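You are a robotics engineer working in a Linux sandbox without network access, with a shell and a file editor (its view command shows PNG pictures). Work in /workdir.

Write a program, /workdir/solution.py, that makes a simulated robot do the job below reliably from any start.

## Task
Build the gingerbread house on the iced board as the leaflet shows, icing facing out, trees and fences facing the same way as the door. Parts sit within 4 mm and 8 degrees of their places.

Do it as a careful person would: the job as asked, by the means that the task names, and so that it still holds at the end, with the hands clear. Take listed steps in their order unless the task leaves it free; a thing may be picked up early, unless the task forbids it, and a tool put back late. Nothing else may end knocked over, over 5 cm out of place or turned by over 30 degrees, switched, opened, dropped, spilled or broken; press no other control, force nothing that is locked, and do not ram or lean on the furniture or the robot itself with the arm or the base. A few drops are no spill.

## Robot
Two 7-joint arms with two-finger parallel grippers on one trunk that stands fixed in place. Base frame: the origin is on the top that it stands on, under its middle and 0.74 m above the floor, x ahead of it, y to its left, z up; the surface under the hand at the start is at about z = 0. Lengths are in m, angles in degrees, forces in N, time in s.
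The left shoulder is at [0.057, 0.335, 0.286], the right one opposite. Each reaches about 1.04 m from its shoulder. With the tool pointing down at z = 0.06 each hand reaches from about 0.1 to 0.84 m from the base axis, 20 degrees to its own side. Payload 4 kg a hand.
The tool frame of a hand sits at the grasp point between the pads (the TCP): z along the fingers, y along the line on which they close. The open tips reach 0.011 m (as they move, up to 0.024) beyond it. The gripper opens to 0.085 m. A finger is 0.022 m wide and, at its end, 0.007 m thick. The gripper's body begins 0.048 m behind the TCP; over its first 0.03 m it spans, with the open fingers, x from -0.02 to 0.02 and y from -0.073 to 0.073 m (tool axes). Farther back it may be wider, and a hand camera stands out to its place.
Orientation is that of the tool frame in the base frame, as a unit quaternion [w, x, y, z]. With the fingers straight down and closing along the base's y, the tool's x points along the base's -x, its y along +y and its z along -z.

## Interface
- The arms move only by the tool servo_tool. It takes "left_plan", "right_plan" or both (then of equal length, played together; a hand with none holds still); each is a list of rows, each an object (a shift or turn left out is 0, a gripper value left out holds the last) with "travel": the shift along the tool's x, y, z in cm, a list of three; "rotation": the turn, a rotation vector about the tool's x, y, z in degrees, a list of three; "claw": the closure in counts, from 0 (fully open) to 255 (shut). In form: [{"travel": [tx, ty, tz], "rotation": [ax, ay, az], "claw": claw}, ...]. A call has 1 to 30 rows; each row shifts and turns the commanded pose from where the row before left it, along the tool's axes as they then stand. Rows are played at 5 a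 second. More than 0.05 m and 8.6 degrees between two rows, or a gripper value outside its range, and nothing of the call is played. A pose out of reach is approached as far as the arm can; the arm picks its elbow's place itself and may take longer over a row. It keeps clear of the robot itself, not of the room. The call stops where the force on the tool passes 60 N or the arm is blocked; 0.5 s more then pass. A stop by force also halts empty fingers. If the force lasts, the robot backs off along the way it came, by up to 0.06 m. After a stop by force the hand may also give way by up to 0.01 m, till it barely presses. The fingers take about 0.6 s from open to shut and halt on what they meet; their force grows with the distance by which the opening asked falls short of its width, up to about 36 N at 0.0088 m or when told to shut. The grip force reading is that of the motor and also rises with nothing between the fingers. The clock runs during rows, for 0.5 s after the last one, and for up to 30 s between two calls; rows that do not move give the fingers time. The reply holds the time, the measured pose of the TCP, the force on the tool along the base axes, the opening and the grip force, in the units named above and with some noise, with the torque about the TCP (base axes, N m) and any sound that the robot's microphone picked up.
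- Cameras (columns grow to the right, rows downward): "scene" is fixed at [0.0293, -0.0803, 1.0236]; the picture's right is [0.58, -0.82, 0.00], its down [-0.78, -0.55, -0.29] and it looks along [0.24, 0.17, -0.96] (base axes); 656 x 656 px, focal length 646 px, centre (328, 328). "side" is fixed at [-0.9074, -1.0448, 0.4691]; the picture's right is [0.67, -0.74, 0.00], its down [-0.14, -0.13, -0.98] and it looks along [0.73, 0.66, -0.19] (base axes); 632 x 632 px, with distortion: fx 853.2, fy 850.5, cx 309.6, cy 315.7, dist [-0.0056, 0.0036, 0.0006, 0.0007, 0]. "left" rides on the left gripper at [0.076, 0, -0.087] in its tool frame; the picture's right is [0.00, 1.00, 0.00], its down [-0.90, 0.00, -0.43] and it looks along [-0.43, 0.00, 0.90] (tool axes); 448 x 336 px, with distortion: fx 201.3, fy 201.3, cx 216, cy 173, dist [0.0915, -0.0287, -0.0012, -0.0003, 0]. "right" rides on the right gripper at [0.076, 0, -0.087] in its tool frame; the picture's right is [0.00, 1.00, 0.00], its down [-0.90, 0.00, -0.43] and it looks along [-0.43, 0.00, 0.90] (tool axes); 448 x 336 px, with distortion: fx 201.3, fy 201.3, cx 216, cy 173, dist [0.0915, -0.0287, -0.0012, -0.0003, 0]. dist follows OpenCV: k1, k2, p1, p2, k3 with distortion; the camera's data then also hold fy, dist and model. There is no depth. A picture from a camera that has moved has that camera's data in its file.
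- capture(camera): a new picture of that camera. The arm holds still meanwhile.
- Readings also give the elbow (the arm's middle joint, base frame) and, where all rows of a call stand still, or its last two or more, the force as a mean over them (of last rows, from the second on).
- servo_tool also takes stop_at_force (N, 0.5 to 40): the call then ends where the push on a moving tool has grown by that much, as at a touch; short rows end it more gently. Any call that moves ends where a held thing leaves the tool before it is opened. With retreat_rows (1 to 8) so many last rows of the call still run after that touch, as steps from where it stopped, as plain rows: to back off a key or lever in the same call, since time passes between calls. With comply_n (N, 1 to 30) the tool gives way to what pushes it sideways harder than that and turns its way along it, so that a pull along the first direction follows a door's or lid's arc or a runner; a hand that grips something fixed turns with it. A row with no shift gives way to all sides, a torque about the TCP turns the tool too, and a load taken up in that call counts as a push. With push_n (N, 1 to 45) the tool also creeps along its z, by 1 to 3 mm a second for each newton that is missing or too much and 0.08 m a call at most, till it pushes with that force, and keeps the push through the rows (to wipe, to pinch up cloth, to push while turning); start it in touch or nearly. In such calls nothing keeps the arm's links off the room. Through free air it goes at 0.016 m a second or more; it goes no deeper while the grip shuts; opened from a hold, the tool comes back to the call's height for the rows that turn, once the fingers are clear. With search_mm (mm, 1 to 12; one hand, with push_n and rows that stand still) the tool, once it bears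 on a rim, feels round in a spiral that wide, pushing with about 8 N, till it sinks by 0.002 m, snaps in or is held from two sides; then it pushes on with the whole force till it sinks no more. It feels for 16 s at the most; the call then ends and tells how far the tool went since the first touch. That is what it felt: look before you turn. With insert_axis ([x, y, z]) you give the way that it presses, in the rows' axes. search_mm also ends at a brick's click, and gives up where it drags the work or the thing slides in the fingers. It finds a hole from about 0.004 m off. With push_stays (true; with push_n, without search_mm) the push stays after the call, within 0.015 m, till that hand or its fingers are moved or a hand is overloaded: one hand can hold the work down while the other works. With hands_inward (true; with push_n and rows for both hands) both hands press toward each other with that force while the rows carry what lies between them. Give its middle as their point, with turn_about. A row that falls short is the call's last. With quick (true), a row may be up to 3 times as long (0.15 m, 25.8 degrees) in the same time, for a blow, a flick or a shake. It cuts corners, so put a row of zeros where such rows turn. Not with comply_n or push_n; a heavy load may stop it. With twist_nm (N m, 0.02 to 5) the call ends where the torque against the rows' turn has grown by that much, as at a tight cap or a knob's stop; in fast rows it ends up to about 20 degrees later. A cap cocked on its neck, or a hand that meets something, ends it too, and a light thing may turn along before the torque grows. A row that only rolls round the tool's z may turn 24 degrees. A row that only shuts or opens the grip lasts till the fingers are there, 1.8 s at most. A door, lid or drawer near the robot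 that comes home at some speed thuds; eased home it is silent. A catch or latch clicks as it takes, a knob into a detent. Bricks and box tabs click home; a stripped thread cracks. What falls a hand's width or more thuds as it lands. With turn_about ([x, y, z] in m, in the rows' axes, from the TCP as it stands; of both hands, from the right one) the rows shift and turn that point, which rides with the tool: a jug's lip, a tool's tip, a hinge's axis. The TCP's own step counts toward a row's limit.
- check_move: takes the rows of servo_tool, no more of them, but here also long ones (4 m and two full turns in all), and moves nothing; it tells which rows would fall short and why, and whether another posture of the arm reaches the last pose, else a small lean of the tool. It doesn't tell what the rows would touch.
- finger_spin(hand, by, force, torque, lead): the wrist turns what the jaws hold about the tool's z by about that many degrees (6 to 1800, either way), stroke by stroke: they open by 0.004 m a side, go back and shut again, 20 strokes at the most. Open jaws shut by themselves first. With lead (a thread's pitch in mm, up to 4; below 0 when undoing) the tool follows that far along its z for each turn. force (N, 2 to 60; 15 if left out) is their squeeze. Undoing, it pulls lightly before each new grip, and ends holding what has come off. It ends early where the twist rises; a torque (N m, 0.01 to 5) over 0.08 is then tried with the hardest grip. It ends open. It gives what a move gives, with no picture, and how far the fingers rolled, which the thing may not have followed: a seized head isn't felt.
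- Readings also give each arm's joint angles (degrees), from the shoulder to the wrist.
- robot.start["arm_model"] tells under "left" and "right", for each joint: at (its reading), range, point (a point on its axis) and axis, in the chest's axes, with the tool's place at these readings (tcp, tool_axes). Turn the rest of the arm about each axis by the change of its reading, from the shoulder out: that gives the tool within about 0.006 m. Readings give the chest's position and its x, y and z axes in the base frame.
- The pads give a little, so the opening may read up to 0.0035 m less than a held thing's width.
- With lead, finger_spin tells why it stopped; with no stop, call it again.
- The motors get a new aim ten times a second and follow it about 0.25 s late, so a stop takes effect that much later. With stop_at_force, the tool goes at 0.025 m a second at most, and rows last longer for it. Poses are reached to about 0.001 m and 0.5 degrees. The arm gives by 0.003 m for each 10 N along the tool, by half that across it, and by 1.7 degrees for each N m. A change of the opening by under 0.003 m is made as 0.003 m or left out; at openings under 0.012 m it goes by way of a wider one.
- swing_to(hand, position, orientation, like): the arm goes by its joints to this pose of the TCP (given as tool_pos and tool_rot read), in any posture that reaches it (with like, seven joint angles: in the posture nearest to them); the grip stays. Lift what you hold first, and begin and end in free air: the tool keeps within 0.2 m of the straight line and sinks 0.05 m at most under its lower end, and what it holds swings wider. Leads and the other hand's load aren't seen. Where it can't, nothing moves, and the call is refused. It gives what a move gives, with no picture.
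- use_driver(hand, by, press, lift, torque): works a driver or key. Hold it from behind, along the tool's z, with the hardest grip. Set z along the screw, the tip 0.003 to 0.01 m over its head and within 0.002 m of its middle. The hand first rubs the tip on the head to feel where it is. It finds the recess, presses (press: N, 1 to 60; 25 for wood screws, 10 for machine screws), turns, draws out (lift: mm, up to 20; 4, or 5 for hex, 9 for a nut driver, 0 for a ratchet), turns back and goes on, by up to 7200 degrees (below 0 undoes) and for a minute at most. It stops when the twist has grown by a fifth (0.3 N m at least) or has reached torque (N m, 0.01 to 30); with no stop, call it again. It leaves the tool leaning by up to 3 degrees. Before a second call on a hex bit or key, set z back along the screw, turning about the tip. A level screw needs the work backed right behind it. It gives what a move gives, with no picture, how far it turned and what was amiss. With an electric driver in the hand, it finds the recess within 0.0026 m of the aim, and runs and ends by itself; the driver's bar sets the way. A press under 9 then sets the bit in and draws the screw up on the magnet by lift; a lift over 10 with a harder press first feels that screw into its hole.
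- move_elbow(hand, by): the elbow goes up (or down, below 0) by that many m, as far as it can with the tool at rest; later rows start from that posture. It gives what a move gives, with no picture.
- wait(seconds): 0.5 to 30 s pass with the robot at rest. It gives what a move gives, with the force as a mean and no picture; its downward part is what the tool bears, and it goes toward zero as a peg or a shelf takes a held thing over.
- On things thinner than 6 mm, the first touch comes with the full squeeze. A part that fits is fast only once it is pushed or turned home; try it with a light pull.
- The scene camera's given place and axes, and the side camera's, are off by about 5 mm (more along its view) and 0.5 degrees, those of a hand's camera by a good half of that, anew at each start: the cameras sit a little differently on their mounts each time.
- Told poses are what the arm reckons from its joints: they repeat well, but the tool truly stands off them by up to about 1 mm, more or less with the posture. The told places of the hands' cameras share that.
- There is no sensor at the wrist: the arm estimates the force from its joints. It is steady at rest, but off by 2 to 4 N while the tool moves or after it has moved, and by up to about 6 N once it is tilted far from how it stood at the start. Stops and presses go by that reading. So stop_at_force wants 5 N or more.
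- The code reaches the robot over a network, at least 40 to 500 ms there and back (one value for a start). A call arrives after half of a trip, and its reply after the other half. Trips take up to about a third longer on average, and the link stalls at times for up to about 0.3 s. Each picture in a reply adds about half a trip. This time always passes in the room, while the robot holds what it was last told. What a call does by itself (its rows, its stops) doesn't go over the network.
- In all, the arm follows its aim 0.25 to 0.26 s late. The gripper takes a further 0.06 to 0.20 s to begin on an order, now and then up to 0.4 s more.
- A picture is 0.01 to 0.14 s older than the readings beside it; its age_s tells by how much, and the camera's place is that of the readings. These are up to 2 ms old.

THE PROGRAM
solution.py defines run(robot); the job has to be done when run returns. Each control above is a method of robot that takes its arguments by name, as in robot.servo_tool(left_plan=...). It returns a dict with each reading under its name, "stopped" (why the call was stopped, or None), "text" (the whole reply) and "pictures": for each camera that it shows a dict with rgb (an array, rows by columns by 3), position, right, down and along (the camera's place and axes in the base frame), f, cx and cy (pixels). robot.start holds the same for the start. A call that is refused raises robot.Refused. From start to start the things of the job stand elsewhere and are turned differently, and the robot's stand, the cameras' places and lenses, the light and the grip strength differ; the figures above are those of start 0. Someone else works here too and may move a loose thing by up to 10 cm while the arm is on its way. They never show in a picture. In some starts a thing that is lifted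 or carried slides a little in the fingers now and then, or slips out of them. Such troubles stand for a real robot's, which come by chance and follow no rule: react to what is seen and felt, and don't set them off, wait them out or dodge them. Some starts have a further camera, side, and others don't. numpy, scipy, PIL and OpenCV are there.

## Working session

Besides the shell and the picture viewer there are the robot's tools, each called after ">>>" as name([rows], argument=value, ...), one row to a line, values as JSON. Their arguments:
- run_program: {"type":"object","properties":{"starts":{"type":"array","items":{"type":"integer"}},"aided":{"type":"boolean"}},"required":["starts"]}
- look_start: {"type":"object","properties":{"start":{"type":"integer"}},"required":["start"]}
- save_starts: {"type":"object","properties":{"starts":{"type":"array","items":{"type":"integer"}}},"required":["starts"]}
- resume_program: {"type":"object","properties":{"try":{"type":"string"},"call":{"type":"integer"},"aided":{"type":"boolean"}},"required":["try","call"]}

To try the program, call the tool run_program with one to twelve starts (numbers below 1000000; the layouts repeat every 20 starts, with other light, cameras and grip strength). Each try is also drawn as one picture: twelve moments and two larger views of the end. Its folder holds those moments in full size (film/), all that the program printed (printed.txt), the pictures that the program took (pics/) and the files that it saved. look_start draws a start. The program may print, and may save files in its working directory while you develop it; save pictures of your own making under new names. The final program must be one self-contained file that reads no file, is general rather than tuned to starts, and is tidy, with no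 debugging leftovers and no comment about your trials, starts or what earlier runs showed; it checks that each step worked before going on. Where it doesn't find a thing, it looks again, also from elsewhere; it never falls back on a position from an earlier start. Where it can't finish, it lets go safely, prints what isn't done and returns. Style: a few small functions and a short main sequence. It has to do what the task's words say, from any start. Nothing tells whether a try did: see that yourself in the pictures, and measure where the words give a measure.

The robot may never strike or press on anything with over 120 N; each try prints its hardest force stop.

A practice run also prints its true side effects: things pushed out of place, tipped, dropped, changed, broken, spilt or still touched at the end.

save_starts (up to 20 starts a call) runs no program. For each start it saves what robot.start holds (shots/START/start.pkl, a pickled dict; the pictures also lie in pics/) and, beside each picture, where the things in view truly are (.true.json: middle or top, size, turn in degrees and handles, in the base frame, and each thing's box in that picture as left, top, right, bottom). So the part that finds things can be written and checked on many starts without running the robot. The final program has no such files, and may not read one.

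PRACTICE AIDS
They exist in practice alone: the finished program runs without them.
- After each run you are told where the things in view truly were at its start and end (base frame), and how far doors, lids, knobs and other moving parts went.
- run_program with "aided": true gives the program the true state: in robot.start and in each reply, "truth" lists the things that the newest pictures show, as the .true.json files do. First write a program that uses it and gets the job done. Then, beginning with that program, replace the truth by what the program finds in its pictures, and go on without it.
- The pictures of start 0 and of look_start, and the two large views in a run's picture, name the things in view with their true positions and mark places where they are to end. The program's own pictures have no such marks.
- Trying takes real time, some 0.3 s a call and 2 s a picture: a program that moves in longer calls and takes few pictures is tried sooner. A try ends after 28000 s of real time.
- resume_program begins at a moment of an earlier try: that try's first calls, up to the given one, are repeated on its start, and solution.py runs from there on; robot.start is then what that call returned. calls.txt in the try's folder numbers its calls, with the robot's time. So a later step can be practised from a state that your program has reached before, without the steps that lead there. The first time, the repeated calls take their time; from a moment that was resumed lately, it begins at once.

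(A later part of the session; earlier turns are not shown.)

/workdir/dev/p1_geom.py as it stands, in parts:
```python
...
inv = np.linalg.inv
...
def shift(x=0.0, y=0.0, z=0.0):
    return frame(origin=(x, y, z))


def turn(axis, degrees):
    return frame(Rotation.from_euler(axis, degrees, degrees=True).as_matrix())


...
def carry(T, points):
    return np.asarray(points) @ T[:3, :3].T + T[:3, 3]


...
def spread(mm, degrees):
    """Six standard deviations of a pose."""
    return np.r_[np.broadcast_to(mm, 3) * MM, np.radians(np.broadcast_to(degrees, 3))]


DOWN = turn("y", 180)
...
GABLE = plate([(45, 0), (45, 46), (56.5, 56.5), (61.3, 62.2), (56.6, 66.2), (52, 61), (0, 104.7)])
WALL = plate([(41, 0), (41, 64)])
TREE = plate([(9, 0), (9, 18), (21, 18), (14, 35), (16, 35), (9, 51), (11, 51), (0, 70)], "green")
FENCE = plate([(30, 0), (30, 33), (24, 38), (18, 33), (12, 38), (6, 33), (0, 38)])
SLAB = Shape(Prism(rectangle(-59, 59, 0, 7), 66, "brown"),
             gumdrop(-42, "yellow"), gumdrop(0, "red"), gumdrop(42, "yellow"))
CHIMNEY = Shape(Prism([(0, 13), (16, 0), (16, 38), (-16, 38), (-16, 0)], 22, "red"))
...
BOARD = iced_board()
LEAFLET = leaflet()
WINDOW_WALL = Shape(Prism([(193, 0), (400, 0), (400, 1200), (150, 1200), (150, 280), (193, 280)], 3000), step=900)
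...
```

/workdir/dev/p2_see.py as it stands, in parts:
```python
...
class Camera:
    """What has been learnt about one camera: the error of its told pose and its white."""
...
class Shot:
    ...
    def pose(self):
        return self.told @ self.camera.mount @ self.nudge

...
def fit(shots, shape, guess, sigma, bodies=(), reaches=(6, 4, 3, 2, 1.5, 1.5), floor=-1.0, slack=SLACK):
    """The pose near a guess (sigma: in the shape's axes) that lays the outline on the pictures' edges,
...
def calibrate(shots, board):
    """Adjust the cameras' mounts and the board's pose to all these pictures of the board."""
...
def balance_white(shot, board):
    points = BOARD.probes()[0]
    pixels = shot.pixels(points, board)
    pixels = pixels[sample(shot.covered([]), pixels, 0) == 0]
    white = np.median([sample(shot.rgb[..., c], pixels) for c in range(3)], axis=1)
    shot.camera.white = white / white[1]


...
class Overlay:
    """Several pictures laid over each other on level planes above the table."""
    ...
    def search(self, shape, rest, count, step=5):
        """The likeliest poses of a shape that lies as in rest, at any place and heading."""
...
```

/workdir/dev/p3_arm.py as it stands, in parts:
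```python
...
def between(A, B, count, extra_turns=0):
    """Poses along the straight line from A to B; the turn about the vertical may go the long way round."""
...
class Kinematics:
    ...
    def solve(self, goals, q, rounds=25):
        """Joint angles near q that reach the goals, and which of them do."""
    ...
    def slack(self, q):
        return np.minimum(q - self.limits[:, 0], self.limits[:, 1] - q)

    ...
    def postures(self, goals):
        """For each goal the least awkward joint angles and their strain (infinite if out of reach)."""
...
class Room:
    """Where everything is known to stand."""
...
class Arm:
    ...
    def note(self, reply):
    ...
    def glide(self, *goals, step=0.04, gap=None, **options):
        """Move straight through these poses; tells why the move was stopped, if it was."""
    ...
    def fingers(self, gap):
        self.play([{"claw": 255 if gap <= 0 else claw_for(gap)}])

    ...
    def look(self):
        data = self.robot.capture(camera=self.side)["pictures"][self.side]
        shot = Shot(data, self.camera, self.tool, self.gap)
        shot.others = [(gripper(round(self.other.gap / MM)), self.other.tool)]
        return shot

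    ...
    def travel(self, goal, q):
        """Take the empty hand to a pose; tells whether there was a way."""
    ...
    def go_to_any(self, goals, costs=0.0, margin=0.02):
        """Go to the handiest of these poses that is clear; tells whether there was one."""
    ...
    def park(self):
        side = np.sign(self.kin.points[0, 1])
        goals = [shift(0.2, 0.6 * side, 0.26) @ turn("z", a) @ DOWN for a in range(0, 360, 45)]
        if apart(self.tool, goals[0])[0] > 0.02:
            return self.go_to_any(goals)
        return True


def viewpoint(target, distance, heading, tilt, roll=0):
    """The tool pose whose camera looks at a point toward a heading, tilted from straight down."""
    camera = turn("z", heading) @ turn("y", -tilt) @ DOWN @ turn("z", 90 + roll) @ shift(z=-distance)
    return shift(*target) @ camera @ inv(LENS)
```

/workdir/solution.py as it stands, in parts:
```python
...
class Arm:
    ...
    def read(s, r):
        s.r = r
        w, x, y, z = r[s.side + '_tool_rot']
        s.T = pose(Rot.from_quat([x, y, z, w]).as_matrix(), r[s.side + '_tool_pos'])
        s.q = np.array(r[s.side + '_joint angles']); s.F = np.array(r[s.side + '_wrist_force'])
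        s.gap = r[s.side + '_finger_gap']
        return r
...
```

View /workdir/start0/pics/000_scene.png

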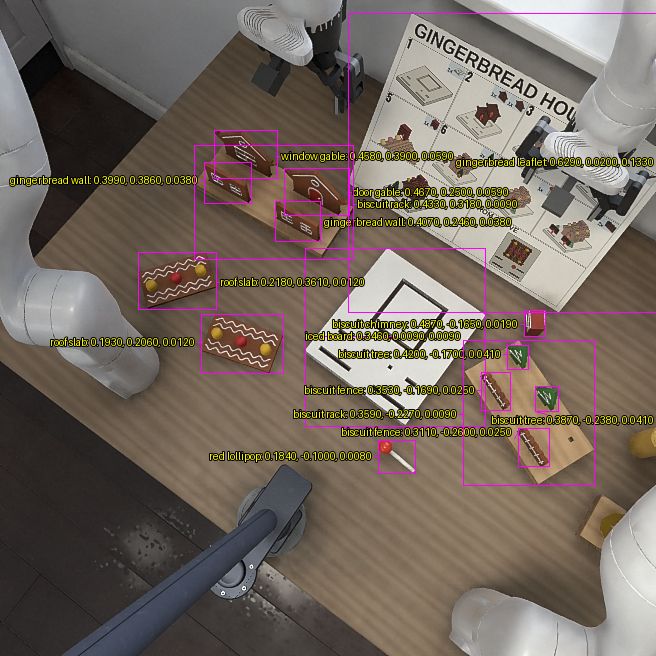

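```bash
cd /workdir; cat dev/t1.py dev/t3.py dev/t4.py dev/mont.py; python -c "
import json
d=json.load(open('shots/0/pics/000_scene.true.json'))
print(json.dumps(d)[:5000])"; ls runs/005_start0; ls shots/0 shots/0/pics
```

```text
import pickle,sys,time
exec(open('p1_geom.py').read()+open('p2_see.py').read())
from mont import mont
np.set_printoptions(precision=2,suppress=True,linewidth=200)
S=pickle.load(open('../runs/004_start0/shots.pkl','rb')); M=pickle.load(open('M0.pkl','rb'))
cams={k:Camera() for k in M}
for k in M: cams[k].mount=M[k]
sh=[Shot(s,cams[s['side']],s['T'],s['gap']) for s in S]
for i in (0,38):
    w=np.median([sample(sh[i].rgb[...,c],sh[i].pixels(np.array([[.346+x,.009+y,.018] for x in (-.03,.03) for y in (-.02,0,.02)]))) for c in range(3)],1); sh[i].camera.white=w/w[1]; print(w)
def draw(shot,items,sc=3,crop=None,mask=None):
    im=cv2.resize(shot.rgb.astype(np.uint8),None,fx=sc,fy=sc,interpolation=cv2.INTER_CUBIC)
    for shape,T in items:
        p=shot.pixels(shape.rim(carry(inv(T),shot.pose[:3,3]))[0],T)
        for q in (p+.5)*sc-.5: cv2.circle(im,tuple(int(round(a*4)) for a in q),4,(0,255,255),-1,cv2.LINE_AA,2)
    if mask is not None:
        m=cv2.resize(mask,None,fx=sc,fy=sc,interpolation=cv2.INTER_NEAREST); im[cv2.Canny(m*255,50,100)>0]=(255,0,255)
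    if crop:
        c=(shot.pixels(items[0][0].middle,items[0][1])*sc).astype(int); c=np.clip(c,crop,np.array(im.shape[1::-1])-crop); im=im[c[1]-crop:c[1]+crop,c[0]-crop:c[0]+crop]
    return im[::-1,::-1]
def show(T): return '%s ypr %s'%(T[:3,3]*1000,Rotation.from_matrix(T[:3,:3]).as_euler('ZYX',degrees=True))
if __name__=='__main__':
  P=lambda x,y,z,a: shift(x,y,z)@turn('z',a)
  O=dict(door=(GABLE,P(.467,.25,.006,-86),range(10,16)),win=(GABLE,P(.458,.39,.006,-86),range(16,22)),w1=(WALL,P(.399,.386,.006,-86),[16,17,18,19,21,22,23]),w2=(WALL,P(.407,.246,.006,-86),[10,11,12,13,14,24,25]),
   t1=(TREE,P(.387,-.238,.006,-115),range(48,58)),t2=(TREE,P(.42,-.17,.006,-115),range(48,58)),f1=(FENCE,P(.311,-.26,.006,-115),range(48,58)),f2=(FENCE,P(.353,-.169,.006,-115),range(48,58)),
   slab=(SLAB,P(.193,.206,0,-74),range(26,31)),chim=(CHIMNEY,P(.487,-.165,0,-147),range(58,63)),lol=(LOLLIPOP,P(.184,-.1,.008,176)@turn('x',82)@shift(z=-.034),range(63,67)))
  ims=[]
  for n,(s,T,idx) in O.items():
    oth=[(a,b) for m,(a,b,_) in O.items() if m!=n]; fl=.021 if n[0] in 'dwtf' else -1
    t=time.time(); T1,sup=fit([sh[i] for i in idx],s,T,spread(5,5),oth,floor=fl); print(n,show(T1),'%.2f %.2fs'%(sup,time.time()-t))
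    for i in list(idx)[:5]:
        T2,sup=fit([sh[i]],s,T1,spread([3,3,.05],[.02,.02,3]),oth,floor=fl); print('    ',i,show(inv(T1)@T2),'%.2f'%sup)
    if n in('door','t1','f1','slab','chim','lol'): ims.append(draw(sh[list(idx)[2]],[(s,T1)],3,220))
  mont(ims,'../v/a.png',3)
  mont([draw(sh[i],[],1,mask=sh[i].covered([],0)) for i in (0,32,35)]+[np.stack([sh[i].likeness(c) for c in cs],-1)[::-1,::-1]*255 for cs in (('brown','green','red'),('wood','wood','yellow')) for i in (3,11,49)],'../v/b.png',3)
from t1 import *
import json
for i in range(20):
    st=pickle.load(open(f'../shots/{i}/start.pkl','rb')); s=Shot(st['pictures']['scene'],Camera())
    tr=[t for t in json.load(open(f'../shots/{i}/pics/000_scene.true.json'))['things'] if t['name']=='gingerbread leaflet']
    t=time.time(); F=Overlay([s]).search(LEAFLET,np.eye(4),3,3); t=time.time()-t
    out=''
    for sc,T in F:
        T,sup=fit([s],LEAFLET,T,spread([9,9,2],[.5,.5,5]))
        out+=' | %.2f %.2f %s %.1f'%(sc,sup,((carry(T,LEAFLET.middle)-(tr[0]['centre'] if tr else 0))*1000)[:2].round(),np.degrees(np.arctan2(T[1,0],T[0,0])))
    print(i,'%.1fs'%t,out)
import pickle,time
exec(open('p1_geom.py').read()+open('p2_see.py').read()+open('p3_arm.py').read())
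np.set_printoptions(precision=2,suppress=True,linewidth=200)
class R: start=pickle.load(open('../shots/0/start.pkl','rb'))
room=Room(); L,Rr=Arm(R,'left',room),Arm(R,'right',room); L.other,Rr.other=Rr,L
print(L.kin.chain(np.array([[-90.9,17.7,-90.6,106.0,18.2,74.8,175.5],[30.7,53.6,-61.7,129.5,72.9,47.7,125.9]]))[2][:,:3]*1000)
print(Rr.kin.chain(np.array([[63.9,-44.8,62.8,110.3,38.7,93.1,172.6]]))[2][:,:3]*1000)
print(viewpoint((0,0,0),.2,0,25.5))
for A in (L,Rr):
  for p in ((.4,0,.06),(.175,.224,.02),(.083,.474,.02),(.43,-.2,.1),(.2,.6,.26),(.09,0,.03)):
    t=time.time(); q,s=A.kin.postures(np.array([shift(*p)@turn('z',a)@DOWN for a in (0,90,180,270)])); print(A.side,p,s,q[s.argmin()].round(),'%.2f'%(time.time()-t))
  print(len(gripper(85).skin))
  t=time.time();print(A.clearance(np.array([A.tool]*30),np.array([A.q]*30)),A.elbow_room([A.tool],A.q[None]),time.time()-t)
  for sw in (0,40):
    q=np.array([[.75*sw,25,sw*-1.0*np.sign(A.kin.axes[0,2]*A.kin.axes[2]@(A.kin.points[3]-A.kin.points[1])),100,0,60,0]]); print(q,A.kin.chain(q)[0][0,5])
import pickle,cv2,numpy as np,sys
def mont(ims,out,cols=3,sc=1.0):
    ims=[cv2.resize(np.ascontiguousarray(i[:,:,::-1]),None,fx=sc,fy=sc,interpolation=cv2.INTER_CUBIC) for i in ims]
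    h=max(i.shape[0] for i in ims); w=max(i.shape[1] for i in ims)
    rows=(len(ims)+cols-1)//cols
    M=np.zeros((rows*h,cols*w,3),np.uint8)
    for k,i in enumerate(ims):
        M[k//cols*h:k//cols*h+i.shape[0],k%cols*w:k%cols*w+i.shape[1]]=i
    cv2.imwrite(out,M)
{"time_s": 0.0, "things": [{"name": "iced board", "centre": [0.346, 0.009, 0.009], "size": [0.196, 0.224, 0.018], "yaw": -93.0, "tilt": 0, "foot_top_z": [0.0, 0.018], "box": [305, 248, 485, 426]}, {"name": "door gable", "centre": [0.467, 0.25, 0.059], "size": [0.123, 0.007, 0.105], "yaw": -86.0, "tilt": 0, "foot_top_z": [0.006, 0.111], "box": [284, 168, 349, 215]}, {"name": "window gable", "centre": [0.458, 0.39, 0.059], "size": [0.123, 0.007, 0.105], "yaw": -86.0, "tilt": 0, "foot_top_z": [0.006, 0.111], "box": [214, 130, 277, 178]}, {"name": "gingerbread wall", "centre": [0.399, 0.386, 0.038], "size": [0.082, 0.007, 0.064], "yaw": -86.0, "tilt": 0, "foot_top_z": [0.006, 0.07], "box": [204, 162, 251, 203]}, {"name": "biscuit tree", "centre": [0.42, -0.17, 0.041], "size": [0.042, 0.007, 0.07], "yaw": -115.0, "tilt": 0, "foot_top_z": [0.006, 0.076], "box": [507, 345, 528, 369]}, {"name": "biscuit fence", "centre": [0.353, -0.169, 0.025], "size": [0.06, 0.007, 0.038], "yaw": -115.0, "tilt": 0, "foot_top_z": [0.006, 0.044], "box": [481, 372, 510, 410]}, {"name": "gingerbread wall", "centre": [0.407, 0.246, 0.038], "size": [0.082, 0.007, 0.064], "yaw": -86.0, "tilt": 0, "foot_top_z": [0.006, 0.07], "box": [275, 201, 320, 241]}, {"name": "biscuit tree", "centre": [0.387, -0.238, 0.041], "size": [0.042, 0.007, 0.07], "yaw": -115.0, "tilt": 0, "foot_top_z": [0.006, 0.076], "box": [535, 386, 558, 411]}, {"name": "biscuit fence", "centre": [0.311, -0.26, 0.025], "size": [0.06, 0.007, 0.038], "yaw": -115.0, "tilt":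 0, "foot_top_z": [0.006, 0.044], "box": [518, 428, 549, 466]}, {"name": "red lollipop", "centre": [0.184, -0.1, 0.008], "size": [0.022, 0.022, 0.068], "yaw": 176.0, "tilt": 82, "foot_top_z": [-0.008, 0.023], "box": [378, 440, 415, 473]}, {"name": "roof slab", "centre": [0.218, 0.361, 0.012], "size": [0.066, 0.118, 0.024], "yaw": -126.0, "tilt": 0, "foot_top_z": [0.0, 0.024], "box": [138, 252, 216, 309]}, {"name": "roof slab", "centre": [0.193, 0.206, 0.012], "size": [0.066, 0.118, 0.024], "yaw": -164.0, "tilt": 0, "foot_top_z": [0.0, 0.024], "box": [201, 314, 283, 373]}, {"name": "biscuit chimney", "centre": [0.487, -0.165, 0.019], "size": [0.032, 0.022, 0.038], "yaw": -147.0, "tilt": 0, "foot_top_z": [0.0, 0.038], "box": [524, 310, 545, 336]}, {"name": "gingerbread leaflet", "centre": [0.629, 0.02, 0.133], "size": [0.42, 0.193, 0.265], "yaw": -90.0, "tilt": 0, "foot_top_z": [0.0, 0.265], "box": [348, 13, 656, 312]}, {"name": "biscuit rack", "centre": [0.433, 0.318, 0.009], "size": [0.26, 0.104, 0.018], "yaw": -86.0, "tilt": 0, "foot_top_z": [0.0, 0.018], "box": [194, 145, 353, 259]}, {"name": "biscuit rack", "centre": [0.359, -0.227, 0.009], "size": [0.2, 0.104, 0.018], "yaw": -115.0, "tilt": 0, "foot_top_z": [0.0, 0.018], "box": [463, 340, 594, 485]}]}
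calls.txt
film
film.png
pics
printed.txt
shots.pkl
solution.py
shots/0:
pics
start.pkl

shots/0/pics:
000_left.json
000_left.png
000_left.true.json
000_right.json
000_right.png
000_right.true.json
000_scene.json
000_scene.png
000_scene.true.json
000_side.json
000_side.png
000_side.true.json
```

```bash
cd /workdir; ls v | head -80; python -c "
import pickle
s=pickle.load(open('shots/0/start.pkl','rb'))
print(s.keys()); print(s['arm_model']['left'])"
```

```text
a.png
b.png
m0.png
m12.png
m16.png
m4.png
m8.png
dict_keys(['stopped', 'text', 'time', 'left_tool_pos', 'left_tool_rot', 'left_wrist_force', 'left_ft_torque', 'left_finger_gap', 'left_finger_force', 'left_joint angles', 'left_elbow', 'right_tool_pos', 'right_tool_rot', 'right_wrist_force', 'right_ft_torque', 'right_finger_gap', 'right_finger_force', 'right_joint angles', 'right_elbow', 'chest position', 'chest axes', 'pictures', 'arm_model'])
{'at': [-30.1, 27.95, -61.73, 87.09, 24.8, 79.8, 146.74], 'range': [[-175.0, 175.0], [-126.0, 126.0], [-175.0, 175.0], [2.0, 145.0], [-175.0, 175.0], [-117.0, 117.0], [-175.0, 175.0]], 'point': [[0.06, 0.33, -0.1283], [0.0573, 0.3347, 0.0], [0.1394, 0.3896, 0.1859], [0.222, 0.434, 0.3743], [0.3908, 0.3164, 0.3401], [0.4779, 0.2591, 0.3214], [0.4778, 0.259, 0.1539]], 'axis': [[0.0, 0.0, -1.0], [-0.5015, 0.8651, 0.0], [0.4055, 0.2351, 0.8833], [0.4356, 0.7999, -0.4129], [0.8232, -0.5395, -0.1768], [0.5481, 0.8364, 0.0], [0.0001, -0.0001, -1.0]], 'slides': [False, False, False, False, False, False, False], 'tcp': [0.4778, 0.2589, 0.0119], 'tool_axes': [[-1.0, -0.0004, -0.0001], [-0.0004, 1.0, -0.0001], [0.0001, -0.0001, -1.0]]}
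```

```bash
cd /workdir; python - <<'E'
import json,glob,pickle
known={'iced board','door gable','window gable','gingerbread wall','biscuit tree','biscuit fence','red lollipop','roof slab','biscuit chimney','gingerbread leaflet','biscuit rack'}
for i in range(20):
    seen={}
    for f in glob.glob(f'shots/{i}/pics/*.true.json'):
        for t in json.load(open(f))['things']:
            if t['name'] not in known or t['name']=='gingerbread leaflet': seen[(t['name'],tuple(t['centre']))]=t
    s=pickle.load(open(f'shots/{i}/start.pkl','rb'))
    print(i,[round(a,2) for a in s['left_tool_pos']],[round(a,2) for a in s['right_tool_pos']],'side' in s['pictures'],'; '.join(f"{t['name'][:9]} {[round(a,2) for a in t['centre'][:2]]} h{t['foot_top_z'][1]:.2f}" for t in seen.values()))
E
```

```text
0 [0.48, 0.26, 0.3] [0.54, -0.09, 0.29] True gingerbre [0.63, 0.02] h0.27
1 [0.54, 0.0, 0.32] [0.48, -0.41, 0.25] True gingerbre [0.53, -0.13] h0.27; chilled d [0.32, -0.55] h0.08
2 [0.46, 0.06, 0.27] [0.4, -0.37, 0.33] True gingerbre [0.52, -0.12] h0.27; chilled d [0.32, -0.55] h0.08
3 [0.44, 0.12, 0.3] [0.47, -0.28, 0.29] True chilled d [0.41, -0.45] h0.08; gingerbre [0.63, -0.03] h0.27
4 [0.44, 0.13, 0.3] [0.5, -0.21, 0.29] True gingerbre [0.63, -0.03] h0.27
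5 [0.5, 0.21, 0.26] [0.5, -0.21, 0.26] True gingerbre [0.63, -0.03] h0.27
6 [0.44, 0.15, 0.33] [0.5, -0.2, 0.26] True gingerbre [0.63, 0.01] h0.27
7 [0.51, 0.37, 0.29] [0.45, -0.07, 0.26] True gingerbre [0.58, 0.07] h0.27
8 [0.46, 0.05, 0.27] [0.47, -0.28, 0.24] True gingerbre [0.62, -0.17] h0.27
9 [0.44, 0.13, 0.31] [0.47, -0.27, 0.33] True gingerbre [0.63, -0.13] h0.27
10 [0.42, 0.19, 0.34] [0.54, -0.3, 0.24] True chilled d [0.41, -0.4] h0.08; clear bar [0.41, -0.49] h0.10
11 [0.46, 0.28, 0.27] [0.45, -0.08, 0.3] True gingerbre [0.62, 0.04] h0.27
12 [0.43, 0.46, 0.3] [0.37, 0.05, 0.28] True gingerbre [0.55, 0.07] h0.27
13 [0.43, 0.16, 0.31] [0.48, -0.25, 0.29] True chilled d [0.41, -0.45] h0.08
14 [0.42, 0.4, 0.34] [0.38, 0.01, 0.26] True gingerbre [0.58, -0.07] h0.27
15 [0.45, 0.07, 0.25] [0.45, -0.31, 0.33] True gingerbre [0.58, -0.08] h0.27
16 [0.44, 0.13, 0.25] [0.48, -0.25, 0.24] True gingerbre [0.63, -0.05] h0.27
17 [0.48, 0.26, 0.26] [0.43, -0.15, 0.3] True gingerbre [0.6, 0.01] h0.27
18 [0.54, 0.06, 0.33] [0.44, -0.32, 0.28] True gingerbre [0.63, -0.12] h0.27; chilled d [0.41, -0.55] h0.08
19 [0.43, 0.16, 0.34] [0.43, -0.17, 0.28] True gingerbre [0.63, -0.03] h0.27
```

View /workdir/start0/pics/000_side.png

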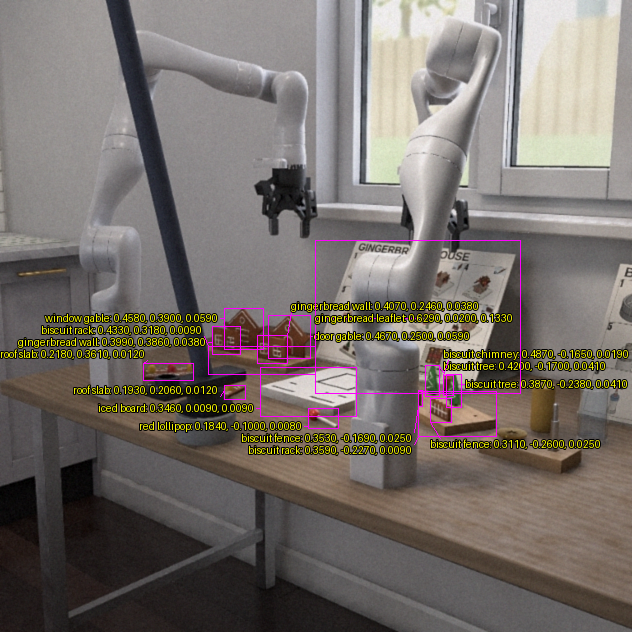

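```bash
cd /workdir/dev; cat > build.sh <<'E'
#!/bin/bash
cd /workdir/dev; cat "$@" > ../solution.py; python -c "compile(open('../solution.py').read(),'s','exec')" && wc -l ../solution.py
E
chmod +x build.sh
cat > dbg.py <<'E'


import pickle, time
np.set_printoptions(precision=2, suppress=True, linewidth=200)
LOG = []
def show(T): return '%s ypr %s' % (T[:3, 3] * 1000, Rotation.from_matrix(T[:3, :3]).as_euler('ZYX', degrees=True))
def keep(shot, tag):
    LOG.append(dict(tag=tag, told=shot.told, rgb=shot.rgb.astype(np.uint8), focal=shot.focal, centre=shot.centre, dist=shot.dist, tool=shot.tool, gap=shot.gap,
                    mount=shot.camera.mount.copy(), white=shot.camera.white.copy(), others=[T for _, T in shot.others], cam=id(shot.camera)))
    return shot
def dump(**more): pickle.dump(dict(shots=LOG, **more), open('log.pkl', 'wb'))
def state(arm, tag=''):
    r = arm.reply
    print('  [%s] t=%.1f %s F=%s tq=%s gap=%.1f grip=%.1f stop=%s' % (tag, r['time'], show(inv(arm.aim) @ arm.tool), arm.force, np.array(r[arm.side + '_ft_torque']), arm.gap * 1000, r[arm.side + '_finger_force'], r['stopped']))
def truth_pose(t):
    z = t['foot_top_z'][0]
    yaw = t['yaw'] + (90 if t['name'] == 'roof slab' else 0)
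    return shift(t['centre'][0], t['centre'][1], z) @ turn('z', yaw)
E
cat > e4.py <<'E'


def run(robot):
    room = Room()
    L, R = Arm(robot, "left", room), Arm(robot, "right", room)
    L.other, R.other = R, L
    things = {}
    for t in robot.start["truth"]:
        things.setdefault(t["name"], []).append(t)
    print(things.keys())
    lf = things["gingerbread leaflet"][0]
    leaf = shift(*lf["centre"][:2]) @ turn("z", lf["yaw"] + 90) @ shift(x=-0.0965)
    room.bodies["leaflet"], room.bodies["window"] = (LEAFLET, leaf), (WINDOW_WALL, leaf)
    for n, s in (("door gable", GABLE), ("window gable", GABLE), ("gingerbread wall", WALL), ("biscuit tree", TREE), ("biscuit fence", FENCE), ("roof slab", SLAB), ("biscuit chimney", CHIMNEY)):
        for k, t in enumerate(things[n]):
            room.bodies[n + str(k)] = (s, truth_pose(t))
    try:
        print(L.park(), R.park(), L.q, R.q)
        scene = keep(Shot(robot.capture(camera="scene")["pictures"]["scene"], Camera()), "scene")
        found = [fit([scene], BOARD, T, spread([9, 9, 0.5], [0.1, 0.1, 5])) for _, T in Overlay([scene]).search(BOARD, shift(z=0.018), 4)]
        board, sup = max(found, key=lambda f: f[1])
        print("board", show(board), sup)
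        room.bodies["board"] = (BOARD, board)
        shots = []
        for arm in (R, L):
            s = 1 if arm is L else -1
            for heading, tilt, d, roll in ((0, 20, 0.24, 0), (-60 * s, 35, 0.22, 0), (-100 * s, 10, 0.2, 0), (40 * s, 25, 0.22, 0)):
                goals = [viewpoint(board[:3, 3], d, heading + dh, tilt, r) for dh in (0, 20, -20) for r in (0, 180)]
                t0 = time.time()
                ok = arm.go_to_any(goals, np.array([0, 0, .5, .5, .5, .5]))
                print(arm.side, heading, ok, arm.q, 'cpu %.1f' % (time.time() - t0), arm.reply['time'])
                if ok:
                    shots.append(keep(arm.look(), "board"))
                    if len(shots) in (1, 5): balance_white(shots[-1], board)
            if arm is R: arm.park()
        board = calibrate(shots, board)
        room.bodies["board"] = (BOARD, board)
        print("board", show(board), show(L.camera.mount), show(R.camera.mount), L.camera.white, R.camera.white)
        for s in shots:
            T, sup = fit([s], BOARD, board, spread([2, 2, .01], [.01, .01, 2]), reaches=(3, 2, 1.5))
            print('   ', show(inv(board) @ T), sup)
        arm = L
        for name, shape, top, place in (("window gable0", GABLE, 0.098, shift(0, 0.08, -0.012) @ turn("z", 180)), ("door gable0", GABLE, 0.098, shift(0, -0.01, -0.012)),
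                                        ("gingerbread wall0", WALL, 0.06, shift(-0.0415, 0.035, -0.012) @ turn("z", -90)), ("gingerbread wall1", WALL, 0.06, shift(0.0415, 0.035, -0.012) @ turn("z", 90))):
            T = room.pose(name)
            others = [b for n, b in room.bodies.items() if n not in (name, "window")]
            views = []
            for dh in (-40, 40):
                heading = np.degrees(np.arctan2(T[1, 1], T[0, 1])) + dh
                ok = arm.go_to_any([viewpoint(carry(T, shape.middle), 0.19, heading, t, r) for t in (40, 30) for r in (0, 180)])
                views.append(keep(arm.look(), name))
            T, sup = fit(views, shape, T, spread([3, 3, 1], [3, 1, 3]), others, floor=0.021)
            print(name, show(T), sup)
            room.bodies[name] = (shape, T)
            grasps = [shift(z=top) @ turn("z", a) @ DOWN for a in (0, 180)]
            qa, sa = arm.kin.postures(np.array([T @ g for g in grasps]))
            qb, sb = arm.kin.postures(np.array([board @ place @ g for g in grasps]))
            print(qa, sa, qb, sb)
            k = np.argmin(sa + sb + abs(qa - qb).max(1) / 100)
            g = grasps[k]
            arm.fingers(0.028)
            print("travel", arm.travel(shift(z=0.05) @ T @ g, qa[k]))
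            state(arm, 'above')
            arm.glide(T @ g)
            state(arm, 'around')
            keep(arm.look(), name + " around")
            arm.fingers(0)
            state(arm, 'shut')
            arm.note(robot.wait(seconds=0.5)); state(arm, 'wait')
            arm.glide(shift(z=0.02) @ T @ g, step=0.005)
            state(arm, 'lift')
            held = inv(arm.tool) @ shift(z=0.02) @ T
            arm.glide(shift(z=0.125) @ T @ g)
            state(arm, 'up')
            keep(arm.look(), name + " up")
            goal = board @ place @ g
            A, B = arm.aim, shift(z=0.125) @ goal
            spin = (qb[k] - qa[k])[6]
            best = None
            for extra in (0, 1, -1):
                way = between(A, B, 40, extra)
                q = arm.q[None]; worst = 999
                for P in way:
                    q, ok = arm.kin.solve(P[None], q, 4); worst = min(worst, arm.kin.slack(q).min() if ok[0] else -1)
                print('extra', extra, worst)
                if worst > 3: break
            arm.glide(*way[3::4]); state(arm, 'over'); print(arm.q)
            hover = 0.016 if shape is GABLE else 0.075
            arm.glide(shift(z=hover) @ goal); state(arm, 'hover')
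            keep(arm.look(), name + " hover")
            for side in ("right",):
                ok = R.go_to_any([viewpoint(carry(board @ place, (0, 0, 0.03)), 0.26, h, t, r) for h in (45, 60, 75, 90) for t in (50, 60) for r in (0, 180)])
                print('other', ok, R.q)
                keep(R.look(), name + " hover other")
            for z in np.arange(hover - 0.006, -0.003, -0.004):
                stop = arm.glide(shift(z=z) @ goal, stop_at_force=6); state(arm, 'down %.0f' % (z * 1000))
                if stop: break
            print('depth', show(inv(goal) @ arm.tool), arm.reply['text'][-200:])
            keep(arm.look(), name + " in")
            arm.fingers(0.028); state(arm, 'open')
            arm.glide(shift(z=0.09) @ arm.aim)
            keep(arm.look(), name + " left")
            r = robot.capture(camera="right")
            keep(Shot(r["pictures"]["right"], R.camera, R.tool, R.gap), name + " left other")
            print([t for t in r["truth"] if t["name"] == name[:-1]])
            room.bodies[name] = (shape, board @ place)
            R.park()
        L.park()
    finally:
        dump(bodies={n: T for n, (s, T) in room.bodies.items()})
E
./build.sh p1_geom.py p2_see.py p3_arm.py dbg.py e4.py
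```

```text
871 ../solution.py
```

>>> run_program(starts=[0], aided=true)

```text
start 0: the program ran to its end; ended at 286 s after 176 calls; force stops 0; side effects: gin front broken; gin rear broken; gin wall0 broken; gin wall1 broken; picture: runs/006_start0/film.png
truly, at the start (base frame, m): iced board middle [0.346, 0.009, 0.009], turned -93.0 degrees; door gable middle [0.467, 0.25, 0.059], turned -86.0 degrees; window gable middle [0.458, 0.39, 0.059], turned -86.0 degrees; gingerbread wall middle [0.399, 0.386, 0.038], turned -86.0 degrees; biscuit tree middle [0.42, -0.17, 0.041], turned -115.0 degrees; biscuit fence middle [0.353, -0.169, 0.025], turned -115.0 degrees; gingerbread wall middle [0.407, 0.246, 0.038], turned -86.0 degrees; biscuit tree middle [0.387, -0.238, 0.041], turned -115.0 degrees; biscuit fence middle [0.311, -0.26, 0.025], turned -115.0 degrees; red lollipop middle [0.184, -0.1, 0.008], turned 176.0 degrees; roof slab middle [0.218, 0.361, 0.012], turned -126.0 degrees; roof slab middle [0.193, 0.206, 0.012], turned -164.0 degrees; biscuit chimney middle [0.487, -0.165, 0.019], turned -147.0 degrees; gingerbread leaflet middle [0.629, 0.02, 0.133], turned -90.0 degrees; biscuit rack middle [0.433, 0.318, 0.009], turned -86.0 degrees; biscuit rack middle [0.359, -0.227, 0.009], turned -115.0 degrees
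truly, at the end (base frame, m): iced board middle [0.346, 0.009, 0.009], turned -93.0 degrees; door gable middle [-8.45, 0.9, -60.687], turned -84.0 degrees; window gable middle [-8.45, 1.9, -60.687], turned -86.0 degrees; gingerbread wall middle [-8.455, 2.9, -60.708], turned -85.0 degrees; biscuit tree middle [0.42, -0.17, 0.041], turned -115.0 degrees; biscuit fence middle [0.353, -0.169, 0.025], turned -115.0 degrees; gingerbread wall middle [0.379, -0.034, 0.038], turned -3.0 degrees; biscuit tree middle [0.387, -0.238, 0.041], turned -115.0 degrees; biscuit fence middle [0.311, -0.26, 0.025], turned -115.0 degrees; red lollipop middle [0.184, -0.1, 0.008], turned 176.0 degrees; roof slab middle [0.218, 0.361, 0.012], turned -126.0 degrees; roof slab middle [0.193, 0.206, 0.012], turned -164.0 degrees; biscuit chimney middle [0.487, -0.165, 0.019], turned -147.0 degrees; piston rod middle [0.275, -0.49, 0.05], turned -90.0 degrees; white piston middle [0.275, -0.73, 0.014], turned -90.0 degrees; press foot middle [0.365, -0.62, 0.013], turned -90.0 degrees
2 stop=None
  [down 49] t=265.2 [-0.21  0.2  -0.1 ] ypr [ 0.1   0.11 -0.07] F=[ 0.6 -0.8 -0.6] tq=[-0.02  0.09  0.09] gap=6.9 grip=35.3 stop=None
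  [down 45] t=265.9 [ 0.16 -0.31 -0.5 ] ypr [0.1  0.1  0.04] F=[ 1.  -1.2 -0.4] tq=[0.05 0.08 0.03] gap=6.9 grip=36.0 stop=None
  [down 41] t=266.7 [ 0.37 -0.12 -0.7 ] ypr [ 0.1   0.11 -0.07] F=[ 1.   0.1 -0.2] tq=[-0.1   0.08  0.02] gap=6.9 grip=35.5 stop=None
  [down 37] t=267.4 [-0.24 -0.39 -0.2 ] ypr [ 0.1   0.11 -0.07] F=[-0.5 -0.1  0.3] tq=[-0.02 -0.11  0.04] gap=6.9 grip=35.3 stop=None
  [down 33] t=268.2 [-0.14 -0.4  -0.8 ] ypr [ 0.1   0.11 -0.07] F=[-0.4  0.1 -0.1] tq=[-0.05 -0.2  -0.02] gap=6.9 grip=35.6 stop=None
  [down 29] t=268.9 [-0.04 -0.3   0.2 ] ypr [ 0.1   0.11 -0.07] F=[-0.3  0.5  0.6] tq=[-0.06 -0.03  0.1 ] gap=6.9 grip=36.0 stop=None
  [down 25] t=269.7 [-0.23 -0.29 -0.4 ] ypr [0.1  0.1  0.04] F=[0.4 0.7 0. ] tq=[-0.11 -0.03  0.15] gap=6.9 grip=35.6 stop=None
  [down 21] t=270.4 [-0.24 -0.29 -0.  ] ypr [ 0.1  -0.01  0.04] F=[-0.1  1.3 -0.2] tq=[-0.24 -0.04  0.04] gap=6.9 grip=35.4 stop=None
  [down 17] t=271.1 [-0.24 -0.39 -0.9 ] ypr [ 0.1   0.11 -0.07] F=[-0.1  0.3 -0.4] tq=[-0.2   0.06  0.08] gap=6.9 grip=35.5 stop=None
  [down 13] t=271.9 [-0.02 -0.   -0.7 ] ypr [ 0.1   0.11 -0.07] F=[ 0.5  0.6 -1.3] tq=[-0.06  0.1   0.03] gap=6.9 grip=35.5 stop=None
  [down 9] t=272.6 [-0.04 -0.5  -0.  ] ypr [0.1  0.1  0.04] F=[ 1.5  0.3 -1.4] tq=[0.03 0.16 0.16] gap=6.9 grip=35.3 stop=None
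  [down 5] t=273.4 [-0.15 -0.7  -0.4 ] ypr [0.1  0.1  0.04] F=[ 1.4  0.2 -1.2] tq=[0.14 0.12 0.13] gap=6.9 grip=35.8 stop=None
  [down 1] t=274.1 [ 0.06 -0.51 -0.5 ] ypr [0.1  0.1  0.04] F=[ 0.9  0.2 -1.6] tq=[0.02 0.02 0.05] gap=6.9 grip=35.5 stop=None
depth [ 0.06 -0.51 -1.5 ] ypr [0.1  0.1  0.04] ht_elbow: [0.2141, -0.378, 0.675]
left joints allow a turn about the tool's z of: [270.0, -180.0]
chest position: [-0.0, 0.0001, 0.2858]
chest axes: [[1.0, 0.0, 0.0], [0.0, 1.0, 0.0], [0.0, 0.0, 1.0]]
  [open] t=275.3 [ 0.16 -0.51 -0.5 ] ypr [0.1  0.1  0.04] F=[ 0.9  0.1 -1.3] tq=[-0.02  0.01  0.06] gap=28.0 grip=0.1 stop=None
[{'name': 'gingerbread wall', 'centre': [-8.455, 2.9, -60.708], 'size': [0.082, 0.007, 0.064], 'yaw': -85.0, 'tilt': 9, 'foot_top_z': [-60.741, -60.676]}, {'name': 'gingerbread wall', 'centre': [0.379, -0.034, 0.038], 'size': [0.082, 0.007, 0.064], 'yaw': -3.0, 'tilt': 0, 'foot_top_z': [0.006, 0.07]}]
LIKE [ -53.9    2.5    9.6  113.3   -0.6   64.1 -116.5] [ -63.    3.   -0.  113.    0.   64. -117.]
```

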